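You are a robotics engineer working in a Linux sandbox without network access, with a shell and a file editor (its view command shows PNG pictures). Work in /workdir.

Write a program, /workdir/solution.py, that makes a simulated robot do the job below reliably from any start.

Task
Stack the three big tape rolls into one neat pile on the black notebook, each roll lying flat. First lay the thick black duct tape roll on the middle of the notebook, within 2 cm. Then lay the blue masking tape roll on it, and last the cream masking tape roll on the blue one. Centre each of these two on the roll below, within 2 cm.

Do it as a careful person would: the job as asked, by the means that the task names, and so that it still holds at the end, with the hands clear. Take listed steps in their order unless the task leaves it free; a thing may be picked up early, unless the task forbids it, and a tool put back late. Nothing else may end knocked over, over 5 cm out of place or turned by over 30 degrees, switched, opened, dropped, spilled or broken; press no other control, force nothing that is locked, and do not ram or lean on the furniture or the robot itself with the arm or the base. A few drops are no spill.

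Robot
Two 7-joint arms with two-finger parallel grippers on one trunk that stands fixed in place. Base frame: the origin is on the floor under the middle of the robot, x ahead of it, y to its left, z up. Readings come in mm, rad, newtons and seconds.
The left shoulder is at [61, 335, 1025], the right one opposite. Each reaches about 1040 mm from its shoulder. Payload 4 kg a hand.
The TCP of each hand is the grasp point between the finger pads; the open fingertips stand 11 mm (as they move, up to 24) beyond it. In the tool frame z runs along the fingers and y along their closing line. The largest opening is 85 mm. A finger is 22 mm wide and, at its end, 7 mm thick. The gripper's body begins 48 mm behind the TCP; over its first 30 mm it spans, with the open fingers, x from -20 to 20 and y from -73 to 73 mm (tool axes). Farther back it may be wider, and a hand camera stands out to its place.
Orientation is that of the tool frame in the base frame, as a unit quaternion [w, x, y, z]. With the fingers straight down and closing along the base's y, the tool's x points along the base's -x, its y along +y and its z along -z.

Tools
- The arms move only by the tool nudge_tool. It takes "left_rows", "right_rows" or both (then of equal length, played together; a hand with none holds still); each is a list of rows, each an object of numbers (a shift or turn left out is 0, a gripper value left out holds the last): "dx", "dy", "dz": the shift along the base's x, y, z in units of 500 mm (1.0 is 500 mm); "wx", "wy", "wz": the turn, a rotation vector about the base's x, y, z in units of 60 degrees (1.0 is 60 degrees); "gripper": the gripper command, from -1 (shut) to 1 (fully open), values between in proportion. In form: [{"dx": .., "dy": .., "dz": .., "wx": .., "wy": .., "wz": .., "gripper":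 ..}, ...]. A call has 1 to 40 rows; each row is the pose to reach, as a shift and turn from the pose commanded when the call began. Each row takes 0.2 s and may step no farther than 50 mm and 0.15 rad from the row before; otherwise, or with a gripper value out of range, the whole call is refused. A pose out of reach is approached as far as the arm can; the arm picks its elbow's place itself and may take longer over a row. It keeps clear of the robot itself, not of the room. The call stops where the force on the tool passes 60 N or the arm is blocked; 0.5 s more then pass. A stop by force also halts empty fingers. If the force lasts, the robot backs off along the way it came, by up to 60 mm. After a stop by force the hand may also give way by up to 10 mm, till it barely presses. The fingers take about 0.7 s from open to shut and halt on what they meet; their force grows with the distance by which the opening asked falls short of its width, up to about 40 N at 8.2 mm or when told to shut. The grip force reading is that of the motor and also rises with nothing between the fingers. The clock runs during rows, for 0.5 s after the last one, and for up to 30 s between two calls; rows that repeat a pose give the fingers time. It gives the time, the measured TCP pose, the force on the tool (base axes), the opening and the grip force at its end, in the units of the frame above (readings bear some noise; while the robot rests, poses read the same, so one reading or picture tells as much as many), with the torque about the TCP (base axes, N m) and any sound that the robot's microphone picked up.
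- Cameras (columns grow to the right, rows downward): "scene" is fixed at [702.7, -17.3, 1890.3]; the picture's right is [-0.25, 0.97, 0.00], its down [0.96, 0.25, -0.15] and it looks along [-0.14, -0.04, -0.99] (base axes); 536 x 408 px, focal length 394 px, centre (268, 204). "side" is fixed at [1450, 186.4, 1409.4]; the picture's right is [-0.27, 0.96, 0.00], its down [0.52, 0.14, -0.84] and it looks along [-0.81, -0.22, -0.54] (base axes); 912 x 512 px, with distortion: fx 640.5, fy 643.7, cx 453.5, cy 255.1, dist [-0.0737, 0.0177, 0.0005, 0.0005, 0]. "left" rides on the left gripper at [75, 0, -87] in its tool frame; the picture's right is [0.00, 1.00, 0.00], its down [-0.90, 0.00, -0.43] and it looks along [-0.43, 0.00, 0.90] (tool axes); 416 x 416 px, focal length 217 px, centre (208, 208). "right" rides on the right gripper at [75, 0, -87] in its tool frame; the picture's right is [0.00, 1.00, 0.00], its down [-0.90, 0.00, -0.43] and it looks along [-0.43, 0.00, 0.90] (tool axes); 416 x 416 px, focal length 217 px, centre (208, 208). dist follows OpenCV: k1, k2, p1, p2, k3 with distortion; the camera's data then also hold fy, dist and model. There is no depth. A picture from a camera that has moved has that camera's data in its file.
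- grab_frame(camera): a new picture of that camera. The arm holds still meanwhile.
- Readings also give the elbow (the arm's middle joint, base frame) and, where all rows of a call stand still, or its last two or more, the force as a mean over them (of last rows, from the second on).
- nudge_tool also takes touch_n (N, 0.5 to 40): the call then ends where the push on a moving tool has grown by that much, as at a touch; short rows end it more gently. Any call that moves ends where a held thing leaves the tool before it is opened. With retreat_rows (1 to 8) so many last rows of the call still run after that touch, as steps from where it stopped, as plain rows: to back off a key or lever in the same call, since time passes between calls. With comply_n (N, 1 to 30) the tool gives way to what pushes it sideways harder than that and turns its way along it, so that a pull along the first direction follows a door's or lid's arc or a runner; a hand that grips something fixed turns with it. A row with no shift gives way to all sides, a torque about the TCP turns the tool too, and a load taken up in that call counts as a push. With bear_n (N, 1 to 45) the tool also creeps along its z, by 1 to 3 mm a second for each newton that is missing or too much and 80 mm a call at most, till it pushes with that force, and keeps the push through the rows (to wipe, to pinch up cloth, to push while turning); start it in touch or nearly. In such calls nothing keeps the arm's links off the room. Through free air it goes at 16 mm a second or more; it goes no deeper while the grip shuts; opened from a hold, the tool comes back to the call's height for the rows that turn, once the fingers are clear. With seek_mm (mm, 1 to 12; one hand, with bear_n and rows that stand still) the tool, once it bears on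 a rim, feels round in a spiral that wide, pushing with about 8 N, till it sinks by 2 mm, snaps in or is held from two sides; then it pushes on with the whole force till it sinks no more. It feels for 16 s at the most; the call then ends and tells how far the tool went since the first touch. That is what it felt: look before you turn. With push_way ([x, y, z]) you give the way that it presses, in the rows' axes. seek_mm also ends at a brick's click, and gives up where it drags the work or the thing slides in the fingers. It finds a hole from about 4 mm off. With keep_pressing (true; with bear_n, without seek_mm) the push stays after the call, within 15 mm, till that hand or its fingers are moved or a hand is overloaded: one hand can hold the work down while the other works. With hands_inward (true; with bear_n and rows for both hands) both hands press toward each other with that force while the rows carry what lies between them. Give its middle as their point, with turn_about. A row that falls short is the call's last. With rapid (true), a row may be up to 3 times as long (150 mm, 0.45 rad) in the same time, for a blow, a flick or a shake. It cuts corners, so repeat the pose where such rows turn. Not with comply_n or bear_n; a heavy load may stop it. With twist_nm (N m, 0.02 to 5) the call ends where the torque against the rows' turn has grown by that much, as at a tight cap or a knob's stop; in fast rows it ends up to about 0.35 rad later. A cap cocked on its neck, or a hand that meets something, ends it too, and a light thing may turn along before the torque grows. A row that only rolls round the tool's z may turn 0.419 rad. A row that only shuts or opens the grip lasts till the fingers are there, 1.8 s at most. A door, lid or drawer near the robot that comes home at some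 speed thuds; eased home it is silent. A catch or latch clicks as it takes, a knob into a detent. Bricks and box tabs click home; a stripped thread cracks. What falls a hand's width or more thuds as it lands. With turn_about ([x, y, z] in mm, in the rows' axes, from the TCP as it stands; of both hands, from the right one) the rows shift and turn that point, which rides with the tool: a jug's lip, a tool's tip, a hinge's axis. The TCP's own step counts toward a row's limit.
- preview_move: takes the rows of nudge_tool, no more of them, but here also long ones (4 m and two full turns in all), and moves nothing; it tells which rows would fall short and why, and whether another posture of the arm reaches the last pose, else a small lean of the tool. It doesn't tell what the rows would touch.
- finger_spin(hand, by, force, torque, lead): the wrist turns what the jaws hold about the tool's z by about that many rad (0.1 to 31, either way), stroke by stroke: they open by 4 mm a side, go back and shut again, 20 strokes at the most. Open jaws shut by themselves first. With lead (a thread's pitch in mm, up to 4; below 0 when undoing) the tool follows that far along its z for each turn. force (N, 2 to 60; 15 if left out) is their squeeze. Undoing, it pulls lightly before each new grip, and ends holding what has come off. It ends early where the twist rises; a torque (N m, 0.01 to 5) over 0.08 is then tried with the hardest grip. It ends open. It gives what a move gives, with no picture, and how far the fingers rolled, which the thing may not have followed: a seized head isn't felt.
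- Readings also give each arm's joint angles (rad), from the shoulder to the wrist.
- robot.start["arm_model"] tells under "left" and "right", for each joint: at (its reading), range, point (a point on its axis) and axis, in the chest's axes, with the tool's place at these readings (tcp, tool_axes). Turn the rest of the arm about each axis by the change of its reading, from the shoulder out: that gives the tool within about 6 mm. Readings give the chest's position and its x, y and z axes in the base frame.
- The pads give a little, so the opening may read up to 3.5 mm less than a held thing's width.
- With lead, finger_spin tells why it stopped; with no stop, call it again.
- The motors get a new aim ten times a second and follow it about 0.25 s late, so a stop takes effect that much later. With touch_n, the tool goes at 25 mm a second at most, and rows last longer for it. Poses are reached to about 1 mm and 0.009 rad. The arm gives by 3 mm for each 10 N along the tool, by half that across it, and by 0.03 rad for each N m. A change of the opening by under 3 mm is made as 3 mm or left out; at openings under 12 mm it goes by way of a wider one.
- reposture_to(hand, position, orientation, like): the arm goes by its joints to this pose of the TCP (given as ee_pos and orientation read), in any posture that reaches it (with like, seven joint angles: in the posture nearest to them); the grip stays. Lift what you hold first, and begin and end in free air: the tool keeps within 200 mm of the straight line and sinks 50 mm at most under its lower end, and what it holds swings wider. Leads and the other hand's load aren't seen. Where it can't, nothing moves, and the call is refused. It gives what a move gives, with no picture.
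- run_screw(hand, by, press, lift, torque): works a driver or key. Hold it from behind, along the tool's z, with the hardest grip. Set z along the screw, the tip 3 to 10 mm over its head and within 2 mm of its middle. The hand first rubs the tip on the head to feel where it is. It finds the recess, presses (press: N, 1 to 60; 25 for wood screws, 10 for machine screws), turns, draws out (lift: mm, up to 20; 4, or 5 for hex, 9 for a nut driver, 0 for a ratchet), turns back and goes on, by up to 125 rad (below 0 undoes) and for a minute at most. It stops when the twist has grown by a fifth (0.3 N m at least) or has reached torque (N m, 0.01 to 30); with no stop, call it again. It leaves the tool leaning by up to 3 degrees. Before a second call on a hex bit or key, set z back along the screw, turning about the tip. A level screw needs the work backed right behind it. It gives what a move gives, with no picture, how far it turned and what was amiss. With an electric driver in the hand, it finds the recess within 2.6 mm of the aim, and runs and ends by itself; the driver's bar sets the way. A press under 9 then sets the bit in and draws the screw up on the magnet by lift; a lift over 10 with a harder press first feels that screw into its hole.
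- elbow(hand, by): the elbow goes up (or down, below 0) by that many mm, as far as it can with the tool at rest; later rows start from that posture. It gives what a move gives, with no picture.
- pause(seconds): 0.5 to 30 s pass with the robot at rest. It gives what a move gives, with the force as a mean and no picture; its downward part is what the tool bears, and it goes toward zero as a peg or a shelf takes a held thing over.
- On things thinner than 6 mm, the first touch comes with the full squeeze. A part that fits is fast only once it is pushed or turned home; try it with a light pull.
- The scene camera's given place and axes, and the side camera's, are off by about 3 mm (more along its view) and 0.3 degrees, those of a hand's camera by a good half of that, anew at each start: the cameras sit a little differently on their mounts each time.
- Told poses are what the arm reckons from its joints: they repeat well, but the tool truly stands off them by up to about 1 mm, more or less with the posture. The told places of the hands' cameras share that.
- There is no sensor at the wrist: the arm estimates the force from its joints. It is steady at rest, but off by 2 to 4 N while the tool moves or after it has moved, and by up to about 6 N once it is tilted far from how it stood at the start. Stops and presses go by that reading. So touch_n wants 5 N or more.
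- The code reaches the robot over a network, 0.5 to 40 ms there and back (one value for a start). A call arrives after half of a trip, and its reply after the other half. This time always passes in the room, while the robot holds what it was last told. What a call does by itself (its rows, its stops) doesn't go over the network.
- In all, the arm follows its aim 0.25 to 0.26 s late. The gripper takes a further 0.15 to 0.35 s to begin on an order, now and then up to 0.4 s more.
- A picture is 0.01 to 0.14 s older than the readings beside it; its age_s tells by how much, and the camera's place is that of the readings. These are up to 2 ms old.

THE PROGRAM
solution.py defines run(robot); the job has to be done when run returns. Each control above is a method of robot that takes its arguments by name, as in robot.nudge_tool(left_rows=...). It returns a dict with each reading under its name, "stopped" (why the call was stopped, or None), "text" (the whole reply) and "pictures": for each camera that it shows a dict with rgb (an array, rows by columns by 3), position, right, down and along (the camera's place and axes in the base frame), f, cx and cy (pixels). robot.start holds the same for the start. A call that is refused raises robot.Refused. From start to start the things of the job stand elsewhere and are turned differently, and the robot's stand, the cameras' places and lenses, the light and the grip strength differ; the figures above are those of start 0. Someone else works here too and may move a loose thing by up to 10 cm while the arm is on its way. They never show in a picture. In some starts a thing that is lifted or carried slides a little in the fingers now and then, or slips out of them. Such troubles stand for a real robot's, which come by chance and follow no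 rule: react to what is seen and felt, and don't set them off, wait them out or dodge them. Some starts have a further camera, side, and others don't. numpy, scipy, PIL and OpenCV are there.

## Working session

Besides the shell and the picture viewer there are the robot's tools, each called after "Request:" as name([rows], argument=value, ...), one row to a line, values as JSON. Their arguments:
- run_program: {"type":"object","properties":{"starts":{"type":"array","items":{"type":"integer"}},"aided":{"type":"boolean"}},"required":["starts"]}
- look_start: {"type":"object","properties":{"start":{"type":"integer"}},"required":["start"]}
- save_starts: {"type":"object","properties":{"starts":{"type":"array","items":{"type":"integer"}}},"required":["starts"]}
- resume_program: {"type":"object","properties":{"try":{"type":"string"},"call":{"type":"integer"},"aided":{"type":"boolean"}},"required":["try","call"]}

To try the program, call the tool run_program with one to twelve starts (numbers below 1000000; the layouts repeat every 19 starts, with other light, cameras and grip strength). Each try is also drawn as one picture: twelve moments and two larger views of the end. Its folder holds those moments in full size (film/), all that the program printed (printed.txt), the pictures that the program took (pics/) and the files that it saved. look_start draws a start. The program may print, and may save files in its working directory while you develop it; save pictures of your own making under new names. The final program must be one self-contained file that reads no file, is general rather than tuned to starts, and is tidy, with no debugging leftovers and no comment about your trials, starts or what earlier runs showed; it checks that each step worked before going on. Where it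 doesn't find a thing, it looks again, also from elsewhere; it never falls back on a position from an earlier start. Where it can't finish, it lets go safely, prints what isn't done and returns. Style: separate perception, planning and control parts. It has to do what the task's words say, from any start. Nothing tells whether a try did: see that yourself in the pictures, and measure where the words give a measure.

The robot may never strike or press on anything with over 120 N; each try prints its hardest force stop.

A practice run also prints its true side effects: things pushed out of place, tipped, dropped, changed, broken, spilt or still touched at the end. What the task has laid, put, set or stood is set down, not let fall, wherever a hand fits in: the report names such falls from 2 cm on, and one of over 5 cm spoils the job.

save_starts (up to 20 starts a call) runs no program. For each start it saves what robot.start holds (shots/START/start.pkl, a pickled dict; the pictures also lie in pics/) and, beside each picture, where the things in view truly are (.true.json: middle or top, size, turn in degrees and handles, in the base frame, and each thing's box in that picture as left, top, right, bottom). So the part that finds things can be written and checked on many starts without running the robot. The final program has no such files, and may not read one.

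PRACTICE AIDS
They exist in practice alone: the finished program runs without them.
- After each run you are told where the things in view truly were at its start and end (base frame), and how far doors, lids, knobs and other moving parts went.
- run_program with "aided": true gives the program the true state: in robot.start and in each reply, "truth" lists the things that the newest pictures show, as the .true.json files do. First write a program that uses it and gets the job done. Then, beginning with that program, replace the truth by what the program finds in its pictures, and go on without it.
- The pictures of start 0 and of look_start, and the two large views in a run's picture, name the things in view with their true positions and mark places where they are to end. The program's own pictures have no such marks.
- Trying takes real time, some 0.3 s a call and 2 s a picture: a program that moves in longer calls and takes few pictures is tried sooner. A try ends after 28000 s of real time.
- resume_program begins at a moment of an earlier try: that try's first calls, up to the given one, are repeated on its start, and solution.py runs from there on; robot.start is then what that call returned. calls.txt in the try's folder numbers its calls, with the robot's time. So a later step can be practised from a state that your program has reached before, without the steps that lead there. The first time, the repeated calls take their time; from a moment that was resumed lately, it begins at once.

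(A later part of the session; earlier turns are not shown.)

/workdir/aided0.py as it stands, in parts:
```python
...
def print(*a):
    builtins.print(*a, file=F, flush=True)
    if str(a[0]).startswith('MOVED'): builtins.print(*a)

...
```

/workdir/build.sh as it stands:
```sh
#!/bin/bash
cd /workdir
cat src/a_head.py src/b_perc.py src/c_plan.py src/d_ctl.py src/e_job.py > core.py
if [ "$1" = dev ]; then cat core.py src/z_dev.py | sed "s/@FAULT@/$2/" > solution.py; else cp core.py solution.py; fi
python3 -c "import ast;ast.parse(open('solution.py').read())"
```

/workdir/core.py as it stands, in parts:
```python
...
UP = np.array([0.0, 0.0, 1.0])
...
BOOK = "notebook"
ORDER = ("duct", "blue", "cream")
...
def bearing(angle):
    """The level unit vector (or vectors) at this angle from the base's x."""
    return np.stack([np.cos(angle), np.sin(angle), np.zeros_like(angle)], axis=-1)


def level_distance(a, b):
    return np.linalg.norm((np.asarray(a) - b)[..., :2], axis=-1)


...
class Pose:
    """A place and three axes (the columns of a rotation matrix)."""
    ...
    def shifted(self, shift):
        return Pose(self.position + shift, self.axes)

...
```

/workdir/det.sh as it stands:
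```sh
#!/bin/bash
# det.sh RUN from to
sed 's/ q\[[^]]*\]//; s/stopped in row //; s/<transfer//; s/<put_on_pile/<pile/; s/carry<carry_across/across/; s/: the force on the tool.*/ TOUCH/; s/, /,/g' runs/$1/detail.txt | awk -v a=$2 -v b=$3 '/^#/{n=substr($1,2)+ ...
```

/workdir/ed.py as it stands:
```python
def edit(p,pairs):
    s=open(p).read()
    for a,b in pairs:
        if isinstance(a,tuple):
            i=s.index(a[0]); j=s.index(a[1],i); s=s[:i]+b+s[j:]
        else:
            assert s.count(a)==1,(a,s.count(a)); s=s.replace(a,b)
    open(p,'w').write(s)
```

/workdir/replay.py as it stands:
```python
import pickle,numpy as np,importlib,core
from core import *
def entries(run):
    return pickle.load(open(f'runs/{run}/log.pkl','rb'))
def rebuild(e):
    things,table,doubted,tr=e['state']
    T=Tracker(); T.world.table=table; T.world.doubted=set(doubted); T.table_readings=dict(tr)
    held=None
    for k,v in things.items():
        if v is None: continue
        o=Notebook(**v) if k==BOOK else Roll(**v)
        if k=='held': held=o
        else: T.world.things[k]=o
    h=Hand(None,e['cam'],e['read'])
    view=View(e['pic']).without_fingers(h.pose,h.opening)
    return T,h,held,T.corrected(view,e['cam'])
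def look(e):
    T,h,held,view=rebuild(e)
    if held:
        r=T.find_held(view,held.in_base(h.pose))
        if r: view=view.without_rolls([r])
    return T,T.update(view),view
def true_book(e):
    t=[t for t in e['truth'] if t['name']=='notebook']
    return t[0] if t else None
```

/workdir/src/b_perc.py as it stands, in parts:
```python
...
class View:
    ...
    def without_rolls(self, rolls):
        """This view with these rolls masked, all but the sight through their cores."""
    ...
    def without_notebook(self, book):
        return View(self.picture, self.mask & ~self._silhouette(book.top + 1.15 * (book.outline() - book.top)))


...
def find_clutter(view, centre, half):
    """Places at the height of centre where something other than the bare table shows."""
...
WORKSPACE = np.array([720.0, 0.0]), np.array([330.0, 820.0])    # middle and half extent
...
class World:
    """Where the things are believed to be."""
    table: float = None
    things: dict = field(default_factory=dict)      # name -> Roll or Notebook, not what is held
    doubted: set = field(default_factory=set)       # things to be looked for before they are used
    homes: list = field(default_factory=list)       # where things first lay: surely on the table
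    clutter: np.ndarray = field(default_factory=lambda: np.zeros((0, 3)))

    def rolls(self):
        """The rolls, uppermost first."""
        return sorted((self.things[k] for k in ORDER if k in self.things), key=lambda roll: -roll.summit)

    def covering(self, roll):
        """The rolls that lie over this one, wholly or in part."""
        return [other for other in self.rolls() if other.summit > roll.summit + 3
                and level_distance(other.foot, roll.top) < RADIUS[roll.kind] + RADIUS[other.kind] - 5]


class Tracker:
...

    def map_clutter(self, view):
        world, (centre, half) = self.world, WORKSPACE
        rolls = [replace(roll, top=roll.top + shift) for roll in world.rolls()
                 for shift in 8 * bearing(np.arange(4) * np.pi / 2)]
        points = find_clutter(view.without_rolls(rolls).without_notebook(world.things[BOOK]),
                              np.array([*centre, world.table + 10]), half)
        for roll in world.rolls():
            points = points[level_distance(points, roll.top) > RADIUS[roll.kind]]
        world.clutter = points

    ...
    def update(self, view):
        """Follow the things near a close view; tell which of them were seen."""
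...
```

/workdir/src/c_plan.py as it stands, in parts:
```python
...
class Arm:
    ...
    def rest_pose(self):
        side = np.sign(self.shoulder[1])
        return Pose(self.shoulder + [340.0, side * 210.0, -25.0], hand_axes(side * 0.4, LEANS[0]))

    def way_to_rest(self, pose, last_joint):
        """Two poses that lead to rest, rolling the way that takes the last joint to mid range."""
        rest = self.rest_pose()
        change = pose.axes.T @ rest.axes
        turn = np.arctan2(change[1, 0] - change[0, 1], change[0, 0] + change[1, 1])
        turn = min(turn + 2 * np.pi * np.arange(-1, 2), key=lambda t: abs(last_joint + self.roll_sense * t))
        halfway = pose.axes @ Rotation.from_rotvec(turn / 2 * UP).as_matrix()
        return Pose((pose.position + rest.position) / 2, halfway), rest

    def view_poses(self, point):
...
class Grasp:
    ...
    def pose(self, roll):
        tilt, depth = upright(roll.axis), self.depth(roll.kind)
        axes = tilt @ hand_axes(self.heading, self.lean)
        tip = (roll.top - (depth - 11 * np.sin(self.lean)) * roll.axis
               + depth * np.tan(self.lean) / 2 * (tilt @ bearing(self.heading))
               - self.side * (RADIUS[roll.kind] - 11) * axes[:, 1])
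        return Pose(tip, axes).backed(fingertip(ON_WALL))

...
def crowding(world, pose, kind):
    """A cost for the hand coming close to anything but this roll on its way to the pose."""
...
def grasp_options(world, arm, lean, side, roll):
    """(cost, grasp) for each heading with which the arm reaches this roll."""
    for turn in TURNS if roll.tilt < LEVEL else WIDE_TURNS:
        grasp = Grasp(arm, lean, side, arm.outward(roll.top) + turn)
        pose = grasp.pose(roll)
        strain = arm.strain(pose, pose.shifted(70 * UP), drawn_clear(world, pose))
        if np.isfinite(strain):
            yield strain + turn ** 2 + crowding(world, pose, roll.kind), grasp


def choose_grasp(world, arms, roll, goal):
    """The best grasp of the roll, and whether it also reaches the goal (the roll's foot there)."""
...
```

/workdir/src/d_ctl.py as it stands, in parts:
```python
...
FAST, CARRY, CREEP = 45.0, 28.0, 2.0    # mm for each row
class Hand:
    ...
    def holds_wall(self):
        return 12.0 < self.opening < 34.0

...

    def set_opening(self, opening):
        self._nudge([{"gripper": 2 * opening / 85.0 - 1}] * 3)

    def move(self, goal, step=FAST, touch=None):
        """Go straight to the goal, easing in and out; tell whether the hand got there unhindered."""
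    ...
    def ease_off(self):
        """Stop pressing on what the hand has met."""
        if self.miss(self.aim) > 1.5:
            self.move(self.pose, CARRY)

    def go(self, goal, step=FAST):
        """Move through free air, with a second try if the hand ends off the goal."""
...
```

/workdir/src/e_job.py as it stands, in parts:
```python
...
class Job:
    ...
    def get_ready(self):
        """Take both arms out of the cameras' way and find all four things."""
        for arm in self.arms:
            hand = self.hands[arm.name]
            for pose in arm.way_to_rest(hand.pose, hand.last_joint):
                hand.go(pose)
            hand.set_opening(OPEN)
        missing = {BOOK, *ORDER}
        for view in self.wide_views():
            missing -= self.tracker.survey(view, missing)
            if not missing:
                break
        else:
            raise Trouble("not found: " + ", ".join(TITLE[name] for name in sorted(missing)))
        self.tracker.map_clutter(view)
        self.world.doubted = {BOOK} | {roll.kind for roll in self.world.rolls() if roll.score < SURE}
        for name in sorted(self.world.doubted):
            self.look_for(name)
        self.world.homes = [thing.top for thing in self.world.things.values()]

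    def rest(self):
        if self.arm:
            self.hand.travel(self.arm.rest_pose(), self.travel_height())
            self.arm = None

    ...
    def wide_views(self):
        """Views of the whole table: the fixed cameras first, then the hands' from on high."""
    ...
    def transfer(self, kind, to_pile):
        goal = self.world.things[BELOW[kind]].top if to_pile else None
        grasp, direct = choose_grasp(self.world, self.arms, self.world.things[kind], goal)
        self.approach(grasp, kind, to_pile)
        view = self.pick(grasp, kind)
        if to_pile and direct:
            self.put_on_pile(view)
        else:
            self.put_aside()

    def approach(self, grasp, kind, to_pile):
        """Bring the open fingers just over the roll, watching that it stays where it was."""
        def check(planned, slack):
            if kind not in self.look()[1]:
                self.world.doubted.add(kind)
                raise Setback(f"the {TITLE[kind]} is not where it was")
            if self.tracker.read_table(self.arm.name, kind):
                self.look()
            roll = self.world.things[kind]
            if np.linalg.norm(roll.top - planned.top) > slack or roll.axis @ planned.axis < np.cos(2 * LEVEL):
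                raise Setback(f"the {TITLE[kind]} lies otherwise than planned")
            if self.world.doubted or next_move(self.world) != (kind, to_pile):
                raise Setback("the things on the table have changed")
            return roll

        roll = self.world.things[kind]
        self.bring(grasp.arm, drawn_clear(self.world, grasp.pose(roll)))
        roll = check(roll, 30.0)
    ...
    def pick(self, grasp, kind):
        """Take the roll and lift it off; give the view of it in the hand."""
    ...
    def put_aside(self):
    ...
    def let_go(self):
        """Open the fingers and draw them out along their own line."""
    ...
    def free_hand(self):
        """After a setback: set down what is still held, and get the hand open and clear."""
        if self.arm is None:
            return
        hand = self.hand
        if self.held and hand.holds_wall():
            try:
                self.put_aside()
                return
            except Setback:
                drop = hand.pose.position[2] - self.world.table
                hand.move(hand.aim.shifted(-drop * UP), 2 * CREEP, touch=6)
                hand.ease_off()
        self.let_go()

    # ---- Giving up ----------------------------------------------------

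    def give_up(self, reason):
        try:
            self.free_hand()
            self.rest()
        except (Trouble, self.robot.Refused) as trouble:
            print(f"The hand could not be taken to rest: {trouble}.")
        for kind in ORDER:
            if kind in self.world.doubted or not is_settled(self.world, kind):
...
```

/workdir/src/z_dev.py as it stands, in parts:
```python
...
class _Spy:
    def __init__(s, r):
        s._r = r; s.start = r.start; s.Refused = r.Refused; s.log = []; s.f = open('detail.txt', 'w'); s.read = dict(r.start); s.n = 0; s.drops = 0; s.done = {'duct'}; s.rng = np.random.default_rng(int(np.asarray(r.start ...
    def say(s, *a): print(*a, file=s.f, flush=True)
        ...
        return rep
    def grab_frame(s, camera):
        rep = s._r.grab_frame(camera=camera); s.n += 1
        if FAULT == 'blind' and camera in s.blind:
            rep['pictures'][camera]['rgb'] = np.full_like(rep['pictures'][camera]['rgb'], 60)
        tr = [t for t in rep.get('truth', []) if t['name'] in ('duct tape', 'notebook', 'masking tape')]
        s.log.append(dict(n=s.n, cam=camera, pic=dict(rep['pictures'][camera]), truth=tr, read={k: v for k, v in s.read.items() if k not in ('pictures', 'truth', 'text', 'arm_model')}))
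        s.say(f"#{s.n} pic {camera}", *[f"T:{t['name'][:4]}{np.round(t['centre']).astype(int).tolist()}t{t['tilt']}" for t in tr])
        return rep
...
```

```bash
cd /workdir && python3 - <<'E'
import re,glob,numpy as np,collections
Q=[];stops=collections.Counter();extra=collections.Counter()
for d in sorted(glob.glob('runs/0*/detail.txt')):
    L=open(d).read().splitlines()
    for i,l in enumerate(L):
        m=re.search(r' q(\[[^\]]*\])(.*)',l)
        if m:
            if 'get_ready' not in l or 'look' in l: Q.append(eval(m.group(1)))
            t=re.sub(r'[\d.]+','#',m.group(2).strip())[:110]
            if t: stops[(l.split()[4].split('<')[0],re.sub(r'\((left|right) hand\)','',t))]+=1
Q=np.array(Q); print(Q.min(0),Q.max(0))
for k,v in stops.most_common(): print(v,k)
E
grep -c "" runs/011_start41/printed.txt; grep -h "Trying" runs/0*/printed.txt | sed 's/duct tape\|blue masking tape\|cream masking tape/X/g' | sort | uniq -c
```

```text
[-2.7 -1.3 -3.1  0.4 -1.2 -1.3 -2.5] [1.7 1.6 1.8 2.4 2.6 1.4 1.6]
123 ('lay', 'stopped in row # : the force on the tool changed by as much as')
24 ('carry', 'INJECTED DROP')
4 ('carry', 'stopped in row # : the held thing left the tool; the commanded')
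2 ('lay', 'stopped in row # : the force on the tool changed by as much as w')
1 ('carry', 'stopped in row # : the held thing left the tool; the commanded p')
1 ('free_hand', 'stopped in row # : the force on the tool changed by as much as')
3
      1 Trying again: the X cannot be laid on the X as things are.
      1 Trying again: the X is not in the hand as it should be.
     13 Trying again: the X is not where it was.
     22 Trying again: the X lies otherwise than planned.
     26 Trying again: the X slipped out.
      3 Trying again: the things on the table have changed.
```

```bash
cd /workdir && python3 - <<'E'
import re,glob,numpy as np,collections
for d in sorted(glob.glob('runs/0*/detail.txt')):
    L=open(d).read().splitlines(); out=[]
    for l in L:
        m=re.search(r' q(\[[^\]]*\])',l)
        if m:
            q=eval(m.group(1))
            if abs(q[2])>2.0 or abs(q[0])>2.0 or abs(q[4])>2.3: out.append((l.split()[0],l.split()[2],q))
    if out: print(d[5:-11],len(out),out[0],out[len(out)//2],out[-1])
E
./det.sh 008_start26 44 62 | sed 's/T:note[^ ]* //; s/ F\[[^]]*\]//' | cut -c1-150
```

```text
010_start36 2 ('#97', 'l', [1.0, 0.2, 1.8, 2.1, 2.6, -0.7, -2.4]) ('#164', 'l', [1.0, 0.2, 1.8, 2.1, 2.6, -0.7, -2.3]) ('#164', 'l', [1.0, 0.2, 1.8, 2.1, 2.6, -0.7, -2.3])
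010_start39 12 ('#102', 'r', [-1.6, -1.1, -2.4, 1.6, 0.9, 0.8, -1.1]) ('#111', 'r', [-2.5, -1.2, -2.8, 0.8, -0.5, 0.7, 0.3]) ('#118', 'r', [-2.7, -0.1, -1.9, 2.1, -0.4, 0.6, 0.6])
#46 80.9 l n7 across<pile p[740,32,815] w18.4 INJECTED DROP
#47 82.1 l n3 across<pile p[777,-2,813] w18.0 
#48 pic left T:duct[769,-61,747]t0 T:mask[748,-38,784]t4 T:mask[726,519,722]t0
      duct[767,-61,769]t0s0.80 HELD[747,-37,796]t5s0.96 tool[-1.6,46.0,18.5]  table 710.4
#49 83.5 l n2 across<pile p[777,-3,823] w18.0 
#50 85.5 l n7 across<pile p[680,85,825] w18.0 
#51 86.4 l n2 across<pile p[680,85,853] w17.6 
#52 pic left T:duct[769,-61,747]t0 T:mask[666,43,822]t2 T:mask[726,519,722]t0
      notebook[743,-35,723]s0.69 duct[767,-62,769]t0s0.98 HELD[665,42,834]t2s0.96 tool[-1.3,45.3,19.3]  table 710.4
#55 92.8 l n7 across<put_aside p[668,211,803] w0.0 INJECTED DROP
#56 96.3 l n29 free_hand p[668,211,762] w0.0 15 (left hand) TOUCH
#57 98.1 l n3 set_opening<let_go<free_hand p[668,211,762] w46.8 
#58 99.2 l n3 let_go<free_hand p[652,216,809] w46.8 
#59 100.4 l n3 let_go<free_hand p[627,223,885] w46.8 
#60 101.3 l n2 travel<bring<look_closely p[571,191,905] w46.8 
#61 pic left T:duct[769,-61,747]t0 T:mask[670,186,722]t0 T:mask[726,519,722]t0
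      blue[669,184,736]t0s0.98   table 710.4
#62 107.4 l n12 travel<rest<bring p[400,540,1000] w46.8 
```

```bash
cd /workdir && python3 - <<'E'
from ed import edit
edit('src/b_perc.py',[
('''    clutter: np.ndarray = field(default_factory=lambda: np.zeros((0, 3)))
''','''    mishaps: list = field(default_factory=list)     # places of the TCP where a grasp has failed
    clutter: np.ndarray = field(default_factory=lambda: np.zeros((0, 3)))   # points on other things
'''),
(('    def map_clutter(self, view):','        for roll in world.rolls():\n            points = points['),'''    def map_clutter(self, views):
        """Note where these wide views show things that are no part of the job."""
        world, (centre, half) = self.world, WORKSPACE
        rolls = [replace(roll, top=roll.top + shift) for roll in world.rolls()
                 for shift in 8 * bearing(np.arange(4) * np.pi / 2)]
        points = np.vstack([find_clutter(view.without_rolls(rolls).without_notebook(world.things[BOOK]),
                                         np.array([*centre, world.table + 10]), half) for view in views])
'''),
])
edit('src/c_plan.py',[
('''            yield strain + turn ** 2 + crowding(world, pose, roll.kind), grasp
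''','''            failures = sum(level_distance(place, pose.position) < 25 for place in world.mishaps)
            yield strain + turn ** 2 + crowding(world, pose, roll.kind) + 0.7 * failures, grasp
'''),
])
edit('src/d_ctl.py',[
('''    def set_opening(self, opening):''','''    def refresh(self):
        self.readings.update(self.robot.pause(seconds=0.5))

    def set_opening(self, opening):'''),
])
edit('src/e_job.py',[
('''            for pose in arm.way_to_rest(hand.pose, hand.last_joint):
                hand.go(pose)
''','''            hand.move(arm.halfway_to_rest(hand.pose, hand.last_joint))
            hand.go(arm.rest_pose())
'''),
('''        missing = {BOOK, *ORDER}
        for view in self.wide_views():
''','''        missing, views = {BOOK, *ORDER}, []
        for view in self.wide_views():
            views.append(view)
'''),
("map_clutter(view)","map_clutter(views)"),
('''        grasp, direct = choose_grasp(self.world, self.arms, self.world.things[kind], goal)
        self.approach(grasp, kind, to_pile)
        view = self.pick(grasp, kind)
''','''        roll = self.world.things[kind]
        grasp, direct = choose_grasp(self.world, self.arms, roll, goal)
        try:
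            self.approach(grasp, kind, to_pile)
            view = self.pick(grasp, kind)
        except Setback:
            self.world.mishaps.append(grasp.pose(roll).position)
            raise
'''),
(('        if self.arm is None:\n            return\n        hand = self.hand\n        if self.held and','\n    # ---- Giving up'),'''        if self.arm is None or self.world.table is None:
            return
        hand = self.hand
        hand.refresh()
        if self.held and hand.holds_wall():
            try:
                self.put_aside()
                return
            except Setback:
                if self.held and hand.holds_wall():
                    hand.move(at_table_height, 2 * CREEP, touch=6)
                    hand.ease_off()
        self.let_go()
'''.replace("at_table_height","hand.aim.shifted((self.world.table - hand.aim.position[2]) * UP)")),
])
edit('src/c_plan.py',[
(('    def way_to_rest(','        rest = self.rest_pose()'),'''    def halfway_to_rest(self, pose, last_joint):
        """A pose on the way to rest, rolled the way that takes the last joint to mid range."""
'''),
('''        halfway = pose.axes @ Rotation.from_rotvec(turn / 2 * UP).as_matrix()
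        return Pose((pose.position + rest.position) / 2, halfway), rest
''','''        return Pose((pose.position + rest.position) / 2, pose.axes @ Rotation.from_rotvec(turn / 2 * UP).as_matrix())
'''),
])
edit('src/z_dev.py',[("    def grab_frame(s, camera):","    def pause(s, **k):\n        rep = s._r.pause(**k); s.read.update(rep); s.n += 1; s.say(f'#{s.n} pause'); return rep\n    def grab_frame(s, camera):"),
("('scene', 'side')[:1 + s.rng.integers(2)]","('scene', 'side')")])
E
./build.sh dev blind
```

```text
(no output)
```

Request:
run_program(starts=[44,46,53], aided=true)

```text
start 44: the program ran to its end; ended at 155 s after 90 calls; force stops 0; side effects: none; picture: runs/012_start44/film.png
truly, at the start (base frame, mm): duct tape middle [797.0, -394.0, 734.0], turned 45.0 degrees; notebook middle [711.0, 40.0, 716.0], turned -136.0 degrees; masking tape middle [689.0, 265.0, 722.0], turned -41.0 degrees; masking tape middle [713.0, 493.0, 722.0], turned -167.0 degrees
truly, at the end (base frame, mm): duct tape middle [709.0, 37.0, 747.0], turned 89.0 degrees; notebook middle [711.0, 40.0, 716.0], turned -136.0 degrees; masking tape middle [709.0, 37.0, 783.0], turned -69.0 degrees; masking tape middle [708.0, 37.0, 808.0], turned 140.0 degrees; duster middle [422.0, 618.0, 621.0], its own corners [[291.0, 735.0, 621.0], [303.0, 496.0, 622.0], [545.0, 506.0, 621.0], [533.0, 745.0, 623.0]], 100% lying open
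truly, parts that move: test button slides from 0 (shut) to 2 (open) mm: -0 at the start, -0 to -0 on the way, -0 at the end; low c piano key turns from 0 (shut) to 4 (open) degrees: -0 at the start, -0 to -0 on the way, -0 at the end; low d piano key turns from 0 (shut) to 4 (open) degrees: -0 at the start, -0 to -0 on the way, -0 at the end; low c sharp piano key turns from 0 (shut) to 4 (open) degrees: -0 at the start, -0 to -0 on the way, -0 at the end; ctrl key slides from 0 (shut) to 2 (open) mm: -0 at the start, -0 to -0 on the way, -0 at the end; low e piano key turns from 0 (shut) to 4 (open) degrees: -0 at the start, -0 to -0 on the way, -0 at the end; fn key slides from 0 (shut) to 2 (open) mm: -0 at the start, -0 to -0 on the way, -0 at the end; low d sharp piano key turns from 0 (shut) to 4 (open) degrees: -0 at the start, -0 to -0 on the way, -0 at the end
blind ('scene', 'side')
Trying again: the cream masking tape lies otherwise than planned.
The three rolls are piled on the notebook.

start 46: the program ran to its end; ended at 270 s after 135 calls; force stops 0; side effects: none; picture: runs/012_start46/film.png
truly, at the start (base frame, mm): duct tape middle [605.0, -552.0, 734.0], turned -16.0 degrees; notebook middle [658.0, -191.0, 716.0], turned 178.0 degrees; masking tape middle [589.0, 103.0, 722.0], turned 98.0 degrees; masking tape middle [756.0, 208.0, 722.0], turned -84.0 degrees
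truly, at the end (base frame, mm): duct tape middle [605.0, -552.0, 734.0], turned -16.0 degrees; notebook middle [658.0, -191.0, 716.0], turned 178.0 degrees; masking tape middle [589.0, 103.0, 722.0], turned 98.0 degrees; masking tape middle [756.0, 208.0, 722.0], turned -84.0 degrees; duster middle [322.0, 518.0, 621.0], its own corners [[191.0, 635.0, 621.0], [203.0, 396.0, 622.0], [445.0, 406.0, 621.0], [433.0, 645.0, 623.0]], 100% lying open
truly, parts that move: test button slides from 0 (shut) to 2 (open) mm: -0 at the start, -0 to -0 on the way, -0 at the end
blind ('scene', 'side')
Trying again: the duct tape is not where it was.
Trying again: the duct tape lies otherwise than planned.
Trying again: the duct tape lies otherwise than planned.
Trying again: the duct tape lies otherwise than planned.
Trying again: the duct tape lies otherwise than planned.
Trying again: the duct tape lies otherwise than planned.
Trying again: the duct tape lies otherwise than planned.
Trying again: the duct tape lies otherwise than planned.
Trying again: the duct tape lies otherwise than planned.
Trying again: the duct tape lies otherwise than planned.
Trying again: the duct tape lies otherwise than planned.
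Trying again: the duct tape lies otherwise than planned.
Trying again: the duct tape lies otherwise than planned.
Trying again: the duct tape lies otherwise than planned.
Trying again: the duct tape is not where it was.
Trying again: the duct tape lies otherwise than planned.
Trying again: the duct tape lies otherwise than planned.
Trying again: the duct tape is not where it was.
Trying again: the duct tape lies otherwise than planned.
Trying again: the duct tape lies otherwise than planned.
Trying again: the duct tape lies otherwise than planned.
Trying again: the duct tape lies otherwise than planned.
Trying again: the duct tape lies otherwise than planned.
Trying again: the duct tape lies otherwise than planned.
Trying again: the duct tape lies otherwise than planned.
Trying again: the duct tape lies otherwise than planned.
Trying again: the duct tape lies otherwise than planned.
Not done: the duct tape is not known to lie centred on the notebook.
Not done: the blue masking tape is not known to lie centred on the duct tape.
Not done: the cream masking tape is not known to lie centred on the blue masking tape.
Stopped because too many tries have failed.

start 53: the program ran to its end; ended at 148 s after 86 calls; force stops 0; side effects: none; picture: runs/012_start53/film.png
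truly, at the start (base frame, mm): duct tape middle [746.0, -594.0, 734.0], turned -20.0 degrees; notebook middle [714.0, -220.0, 716.0], turned -131.0 degrees; masking tape middle [664.0, -10.0, 722.0], turned 94.0 degrees; masking tape middle [833.0, 306.0, 722.0], turned 99.0 degrees
truly, at the end (base frame, mm): duct tape middle [713.0, -221.0, 747.0], turned 21.0 degrees; notebook middle [714.0, -220.0, 716.0], turned -131.0 degrees; masking tape middle [713.0, -221.0, 783.0], turned 59.0 degrees; masking tape middle [714.0, -221.0, 808.0], turned 62.0 degrees; duster middle [422.0, 518.0, 621.0], its own corners [[291.0, 635.0, 621.0], [303.0, 396.0, 622.0], [545.0, 406.0, 621.0], [533.0, 645.0, 623.0]], 100% lying open
truly, parts that move: test button slides from 0 (shut) to 2 (open) mm: -0 at the start, -0 to -0 on the way, -0 at the end; low c piano key turns from 0 (shut) to 4 (open) degrees: -0 at the start, -0 to -0 on the way, -0 at the end; low d piano key turns from 0 (shut) to 4 (open) degrees: -0 at the start, -0 to -0 on the way, -0 at the end; low c sharp piano key turns from 0 (shut) to 4 (open) degrees: -0 at the start, -0 to -0 on the way, -0 at the end; low e piano key turns from 0 (shut) to 4 (open) degrees: -0 at the start, -0 to -0 on the way, -0 at the end; low d sharp piano key turns from 0 (shut) to 4 (open) degrees: -0 at the start, -0 to -0 on the way, -0 at the end; low f piano key turns from 0 (shut) to 4 (open) degrees: -0 at the start, -0 to -0 on the way, -0 at the end; low g piano key turns from 0 (shut) to 4 (open) degrees: -0 at the start, -0 to -0 on the way, -0 at the end
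blind ('scene', 'side')
The three rolls are piled on the notebook.
```

```bash
cd /workdir; ls; wc -l src/*.py; cat det.sh; cat show.py; ls runs 2>/dev/null | tail -20
```

```text
aided0.py
book.pkl
build.sh
common.py
core.py
det.sh
ed.py
mkset.py
ov.py
pics
prof.py
replay.py
rollset.pkl
runs
sheet.py
shots
show.py
solution.py
src
start0
summ.py
t2.py
t_book.py
t_false.py
t_fit.py
t_hand.py
t_perc.py
t_plan.py
t_var.py
t_wall.py
t_wide.py
wall.pkl
  150 src/a_head.py
  502 src/b_perc.py
  276 src/c_plan.py
  100 src/d_ctl.py
  330 src/e_job.py
   72 src/z_dev.py
 1430 total
#!/bin/bash
# det.sh RUN from to
sed 's/ q\[[^]]*\]//; s/stopped in row //; s/<transfer//; s/<put_on_pile/<pile/; s/carry<carry_across/across/; s/: the force on the tool.*/ TOUCH/; s/, /,/g' runs/$1/detail.txt | awk -v a=$2 -v b=$3 '/^#/{n=substr($1,2)+0} n>=a && n<=b' | cut -c1-200
import sys
from replay import *
def show(items,out='pics/z.png',cols=3):
    ims=[]
    for run,n in items:
        e=[e for e in entries(run) if e['n']==n][0]
        im=np.array(e['pic']['rgb']).copy()
        if 'state' in e:
            T,seen,view=look(e)
            for k,t in T.world.things.items():
                for p in view.project(t.outline()): cv2.circle(im,tuple(int(x) for x in p),1,(0,255,0) if k in seen else (255,0,0),-1)
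        else: im=cv2.resize(im,(416,416))
        cv2.putText(im,f'{run} {n}',(4,14),0,0.5,(255,255,255)); ims.append(im)
    while len(ims)%cols: ims.append(ims[0]*0)
    cv2.imwrite(out,np.vstack([np.hstack(ims[i:i+cols]) for i in range(0,len(ims),cols)])[...,::-1])
if __name__=='__main__':
    items=[];run=None
    for a in sys.argv[1:]:
        if '_' in a: run=a
        else: items.append((run,int(a)))
    show(items)
008_start28
009_start29
009_start30
009_start31
009_start32
009_start33
009_start34
010_start35
010_start36
010_start37
010_start38
010_start39
010_start40
011_start40
011_start41
011_start42
011_start43
012_start44
012_start46
012_start53
```

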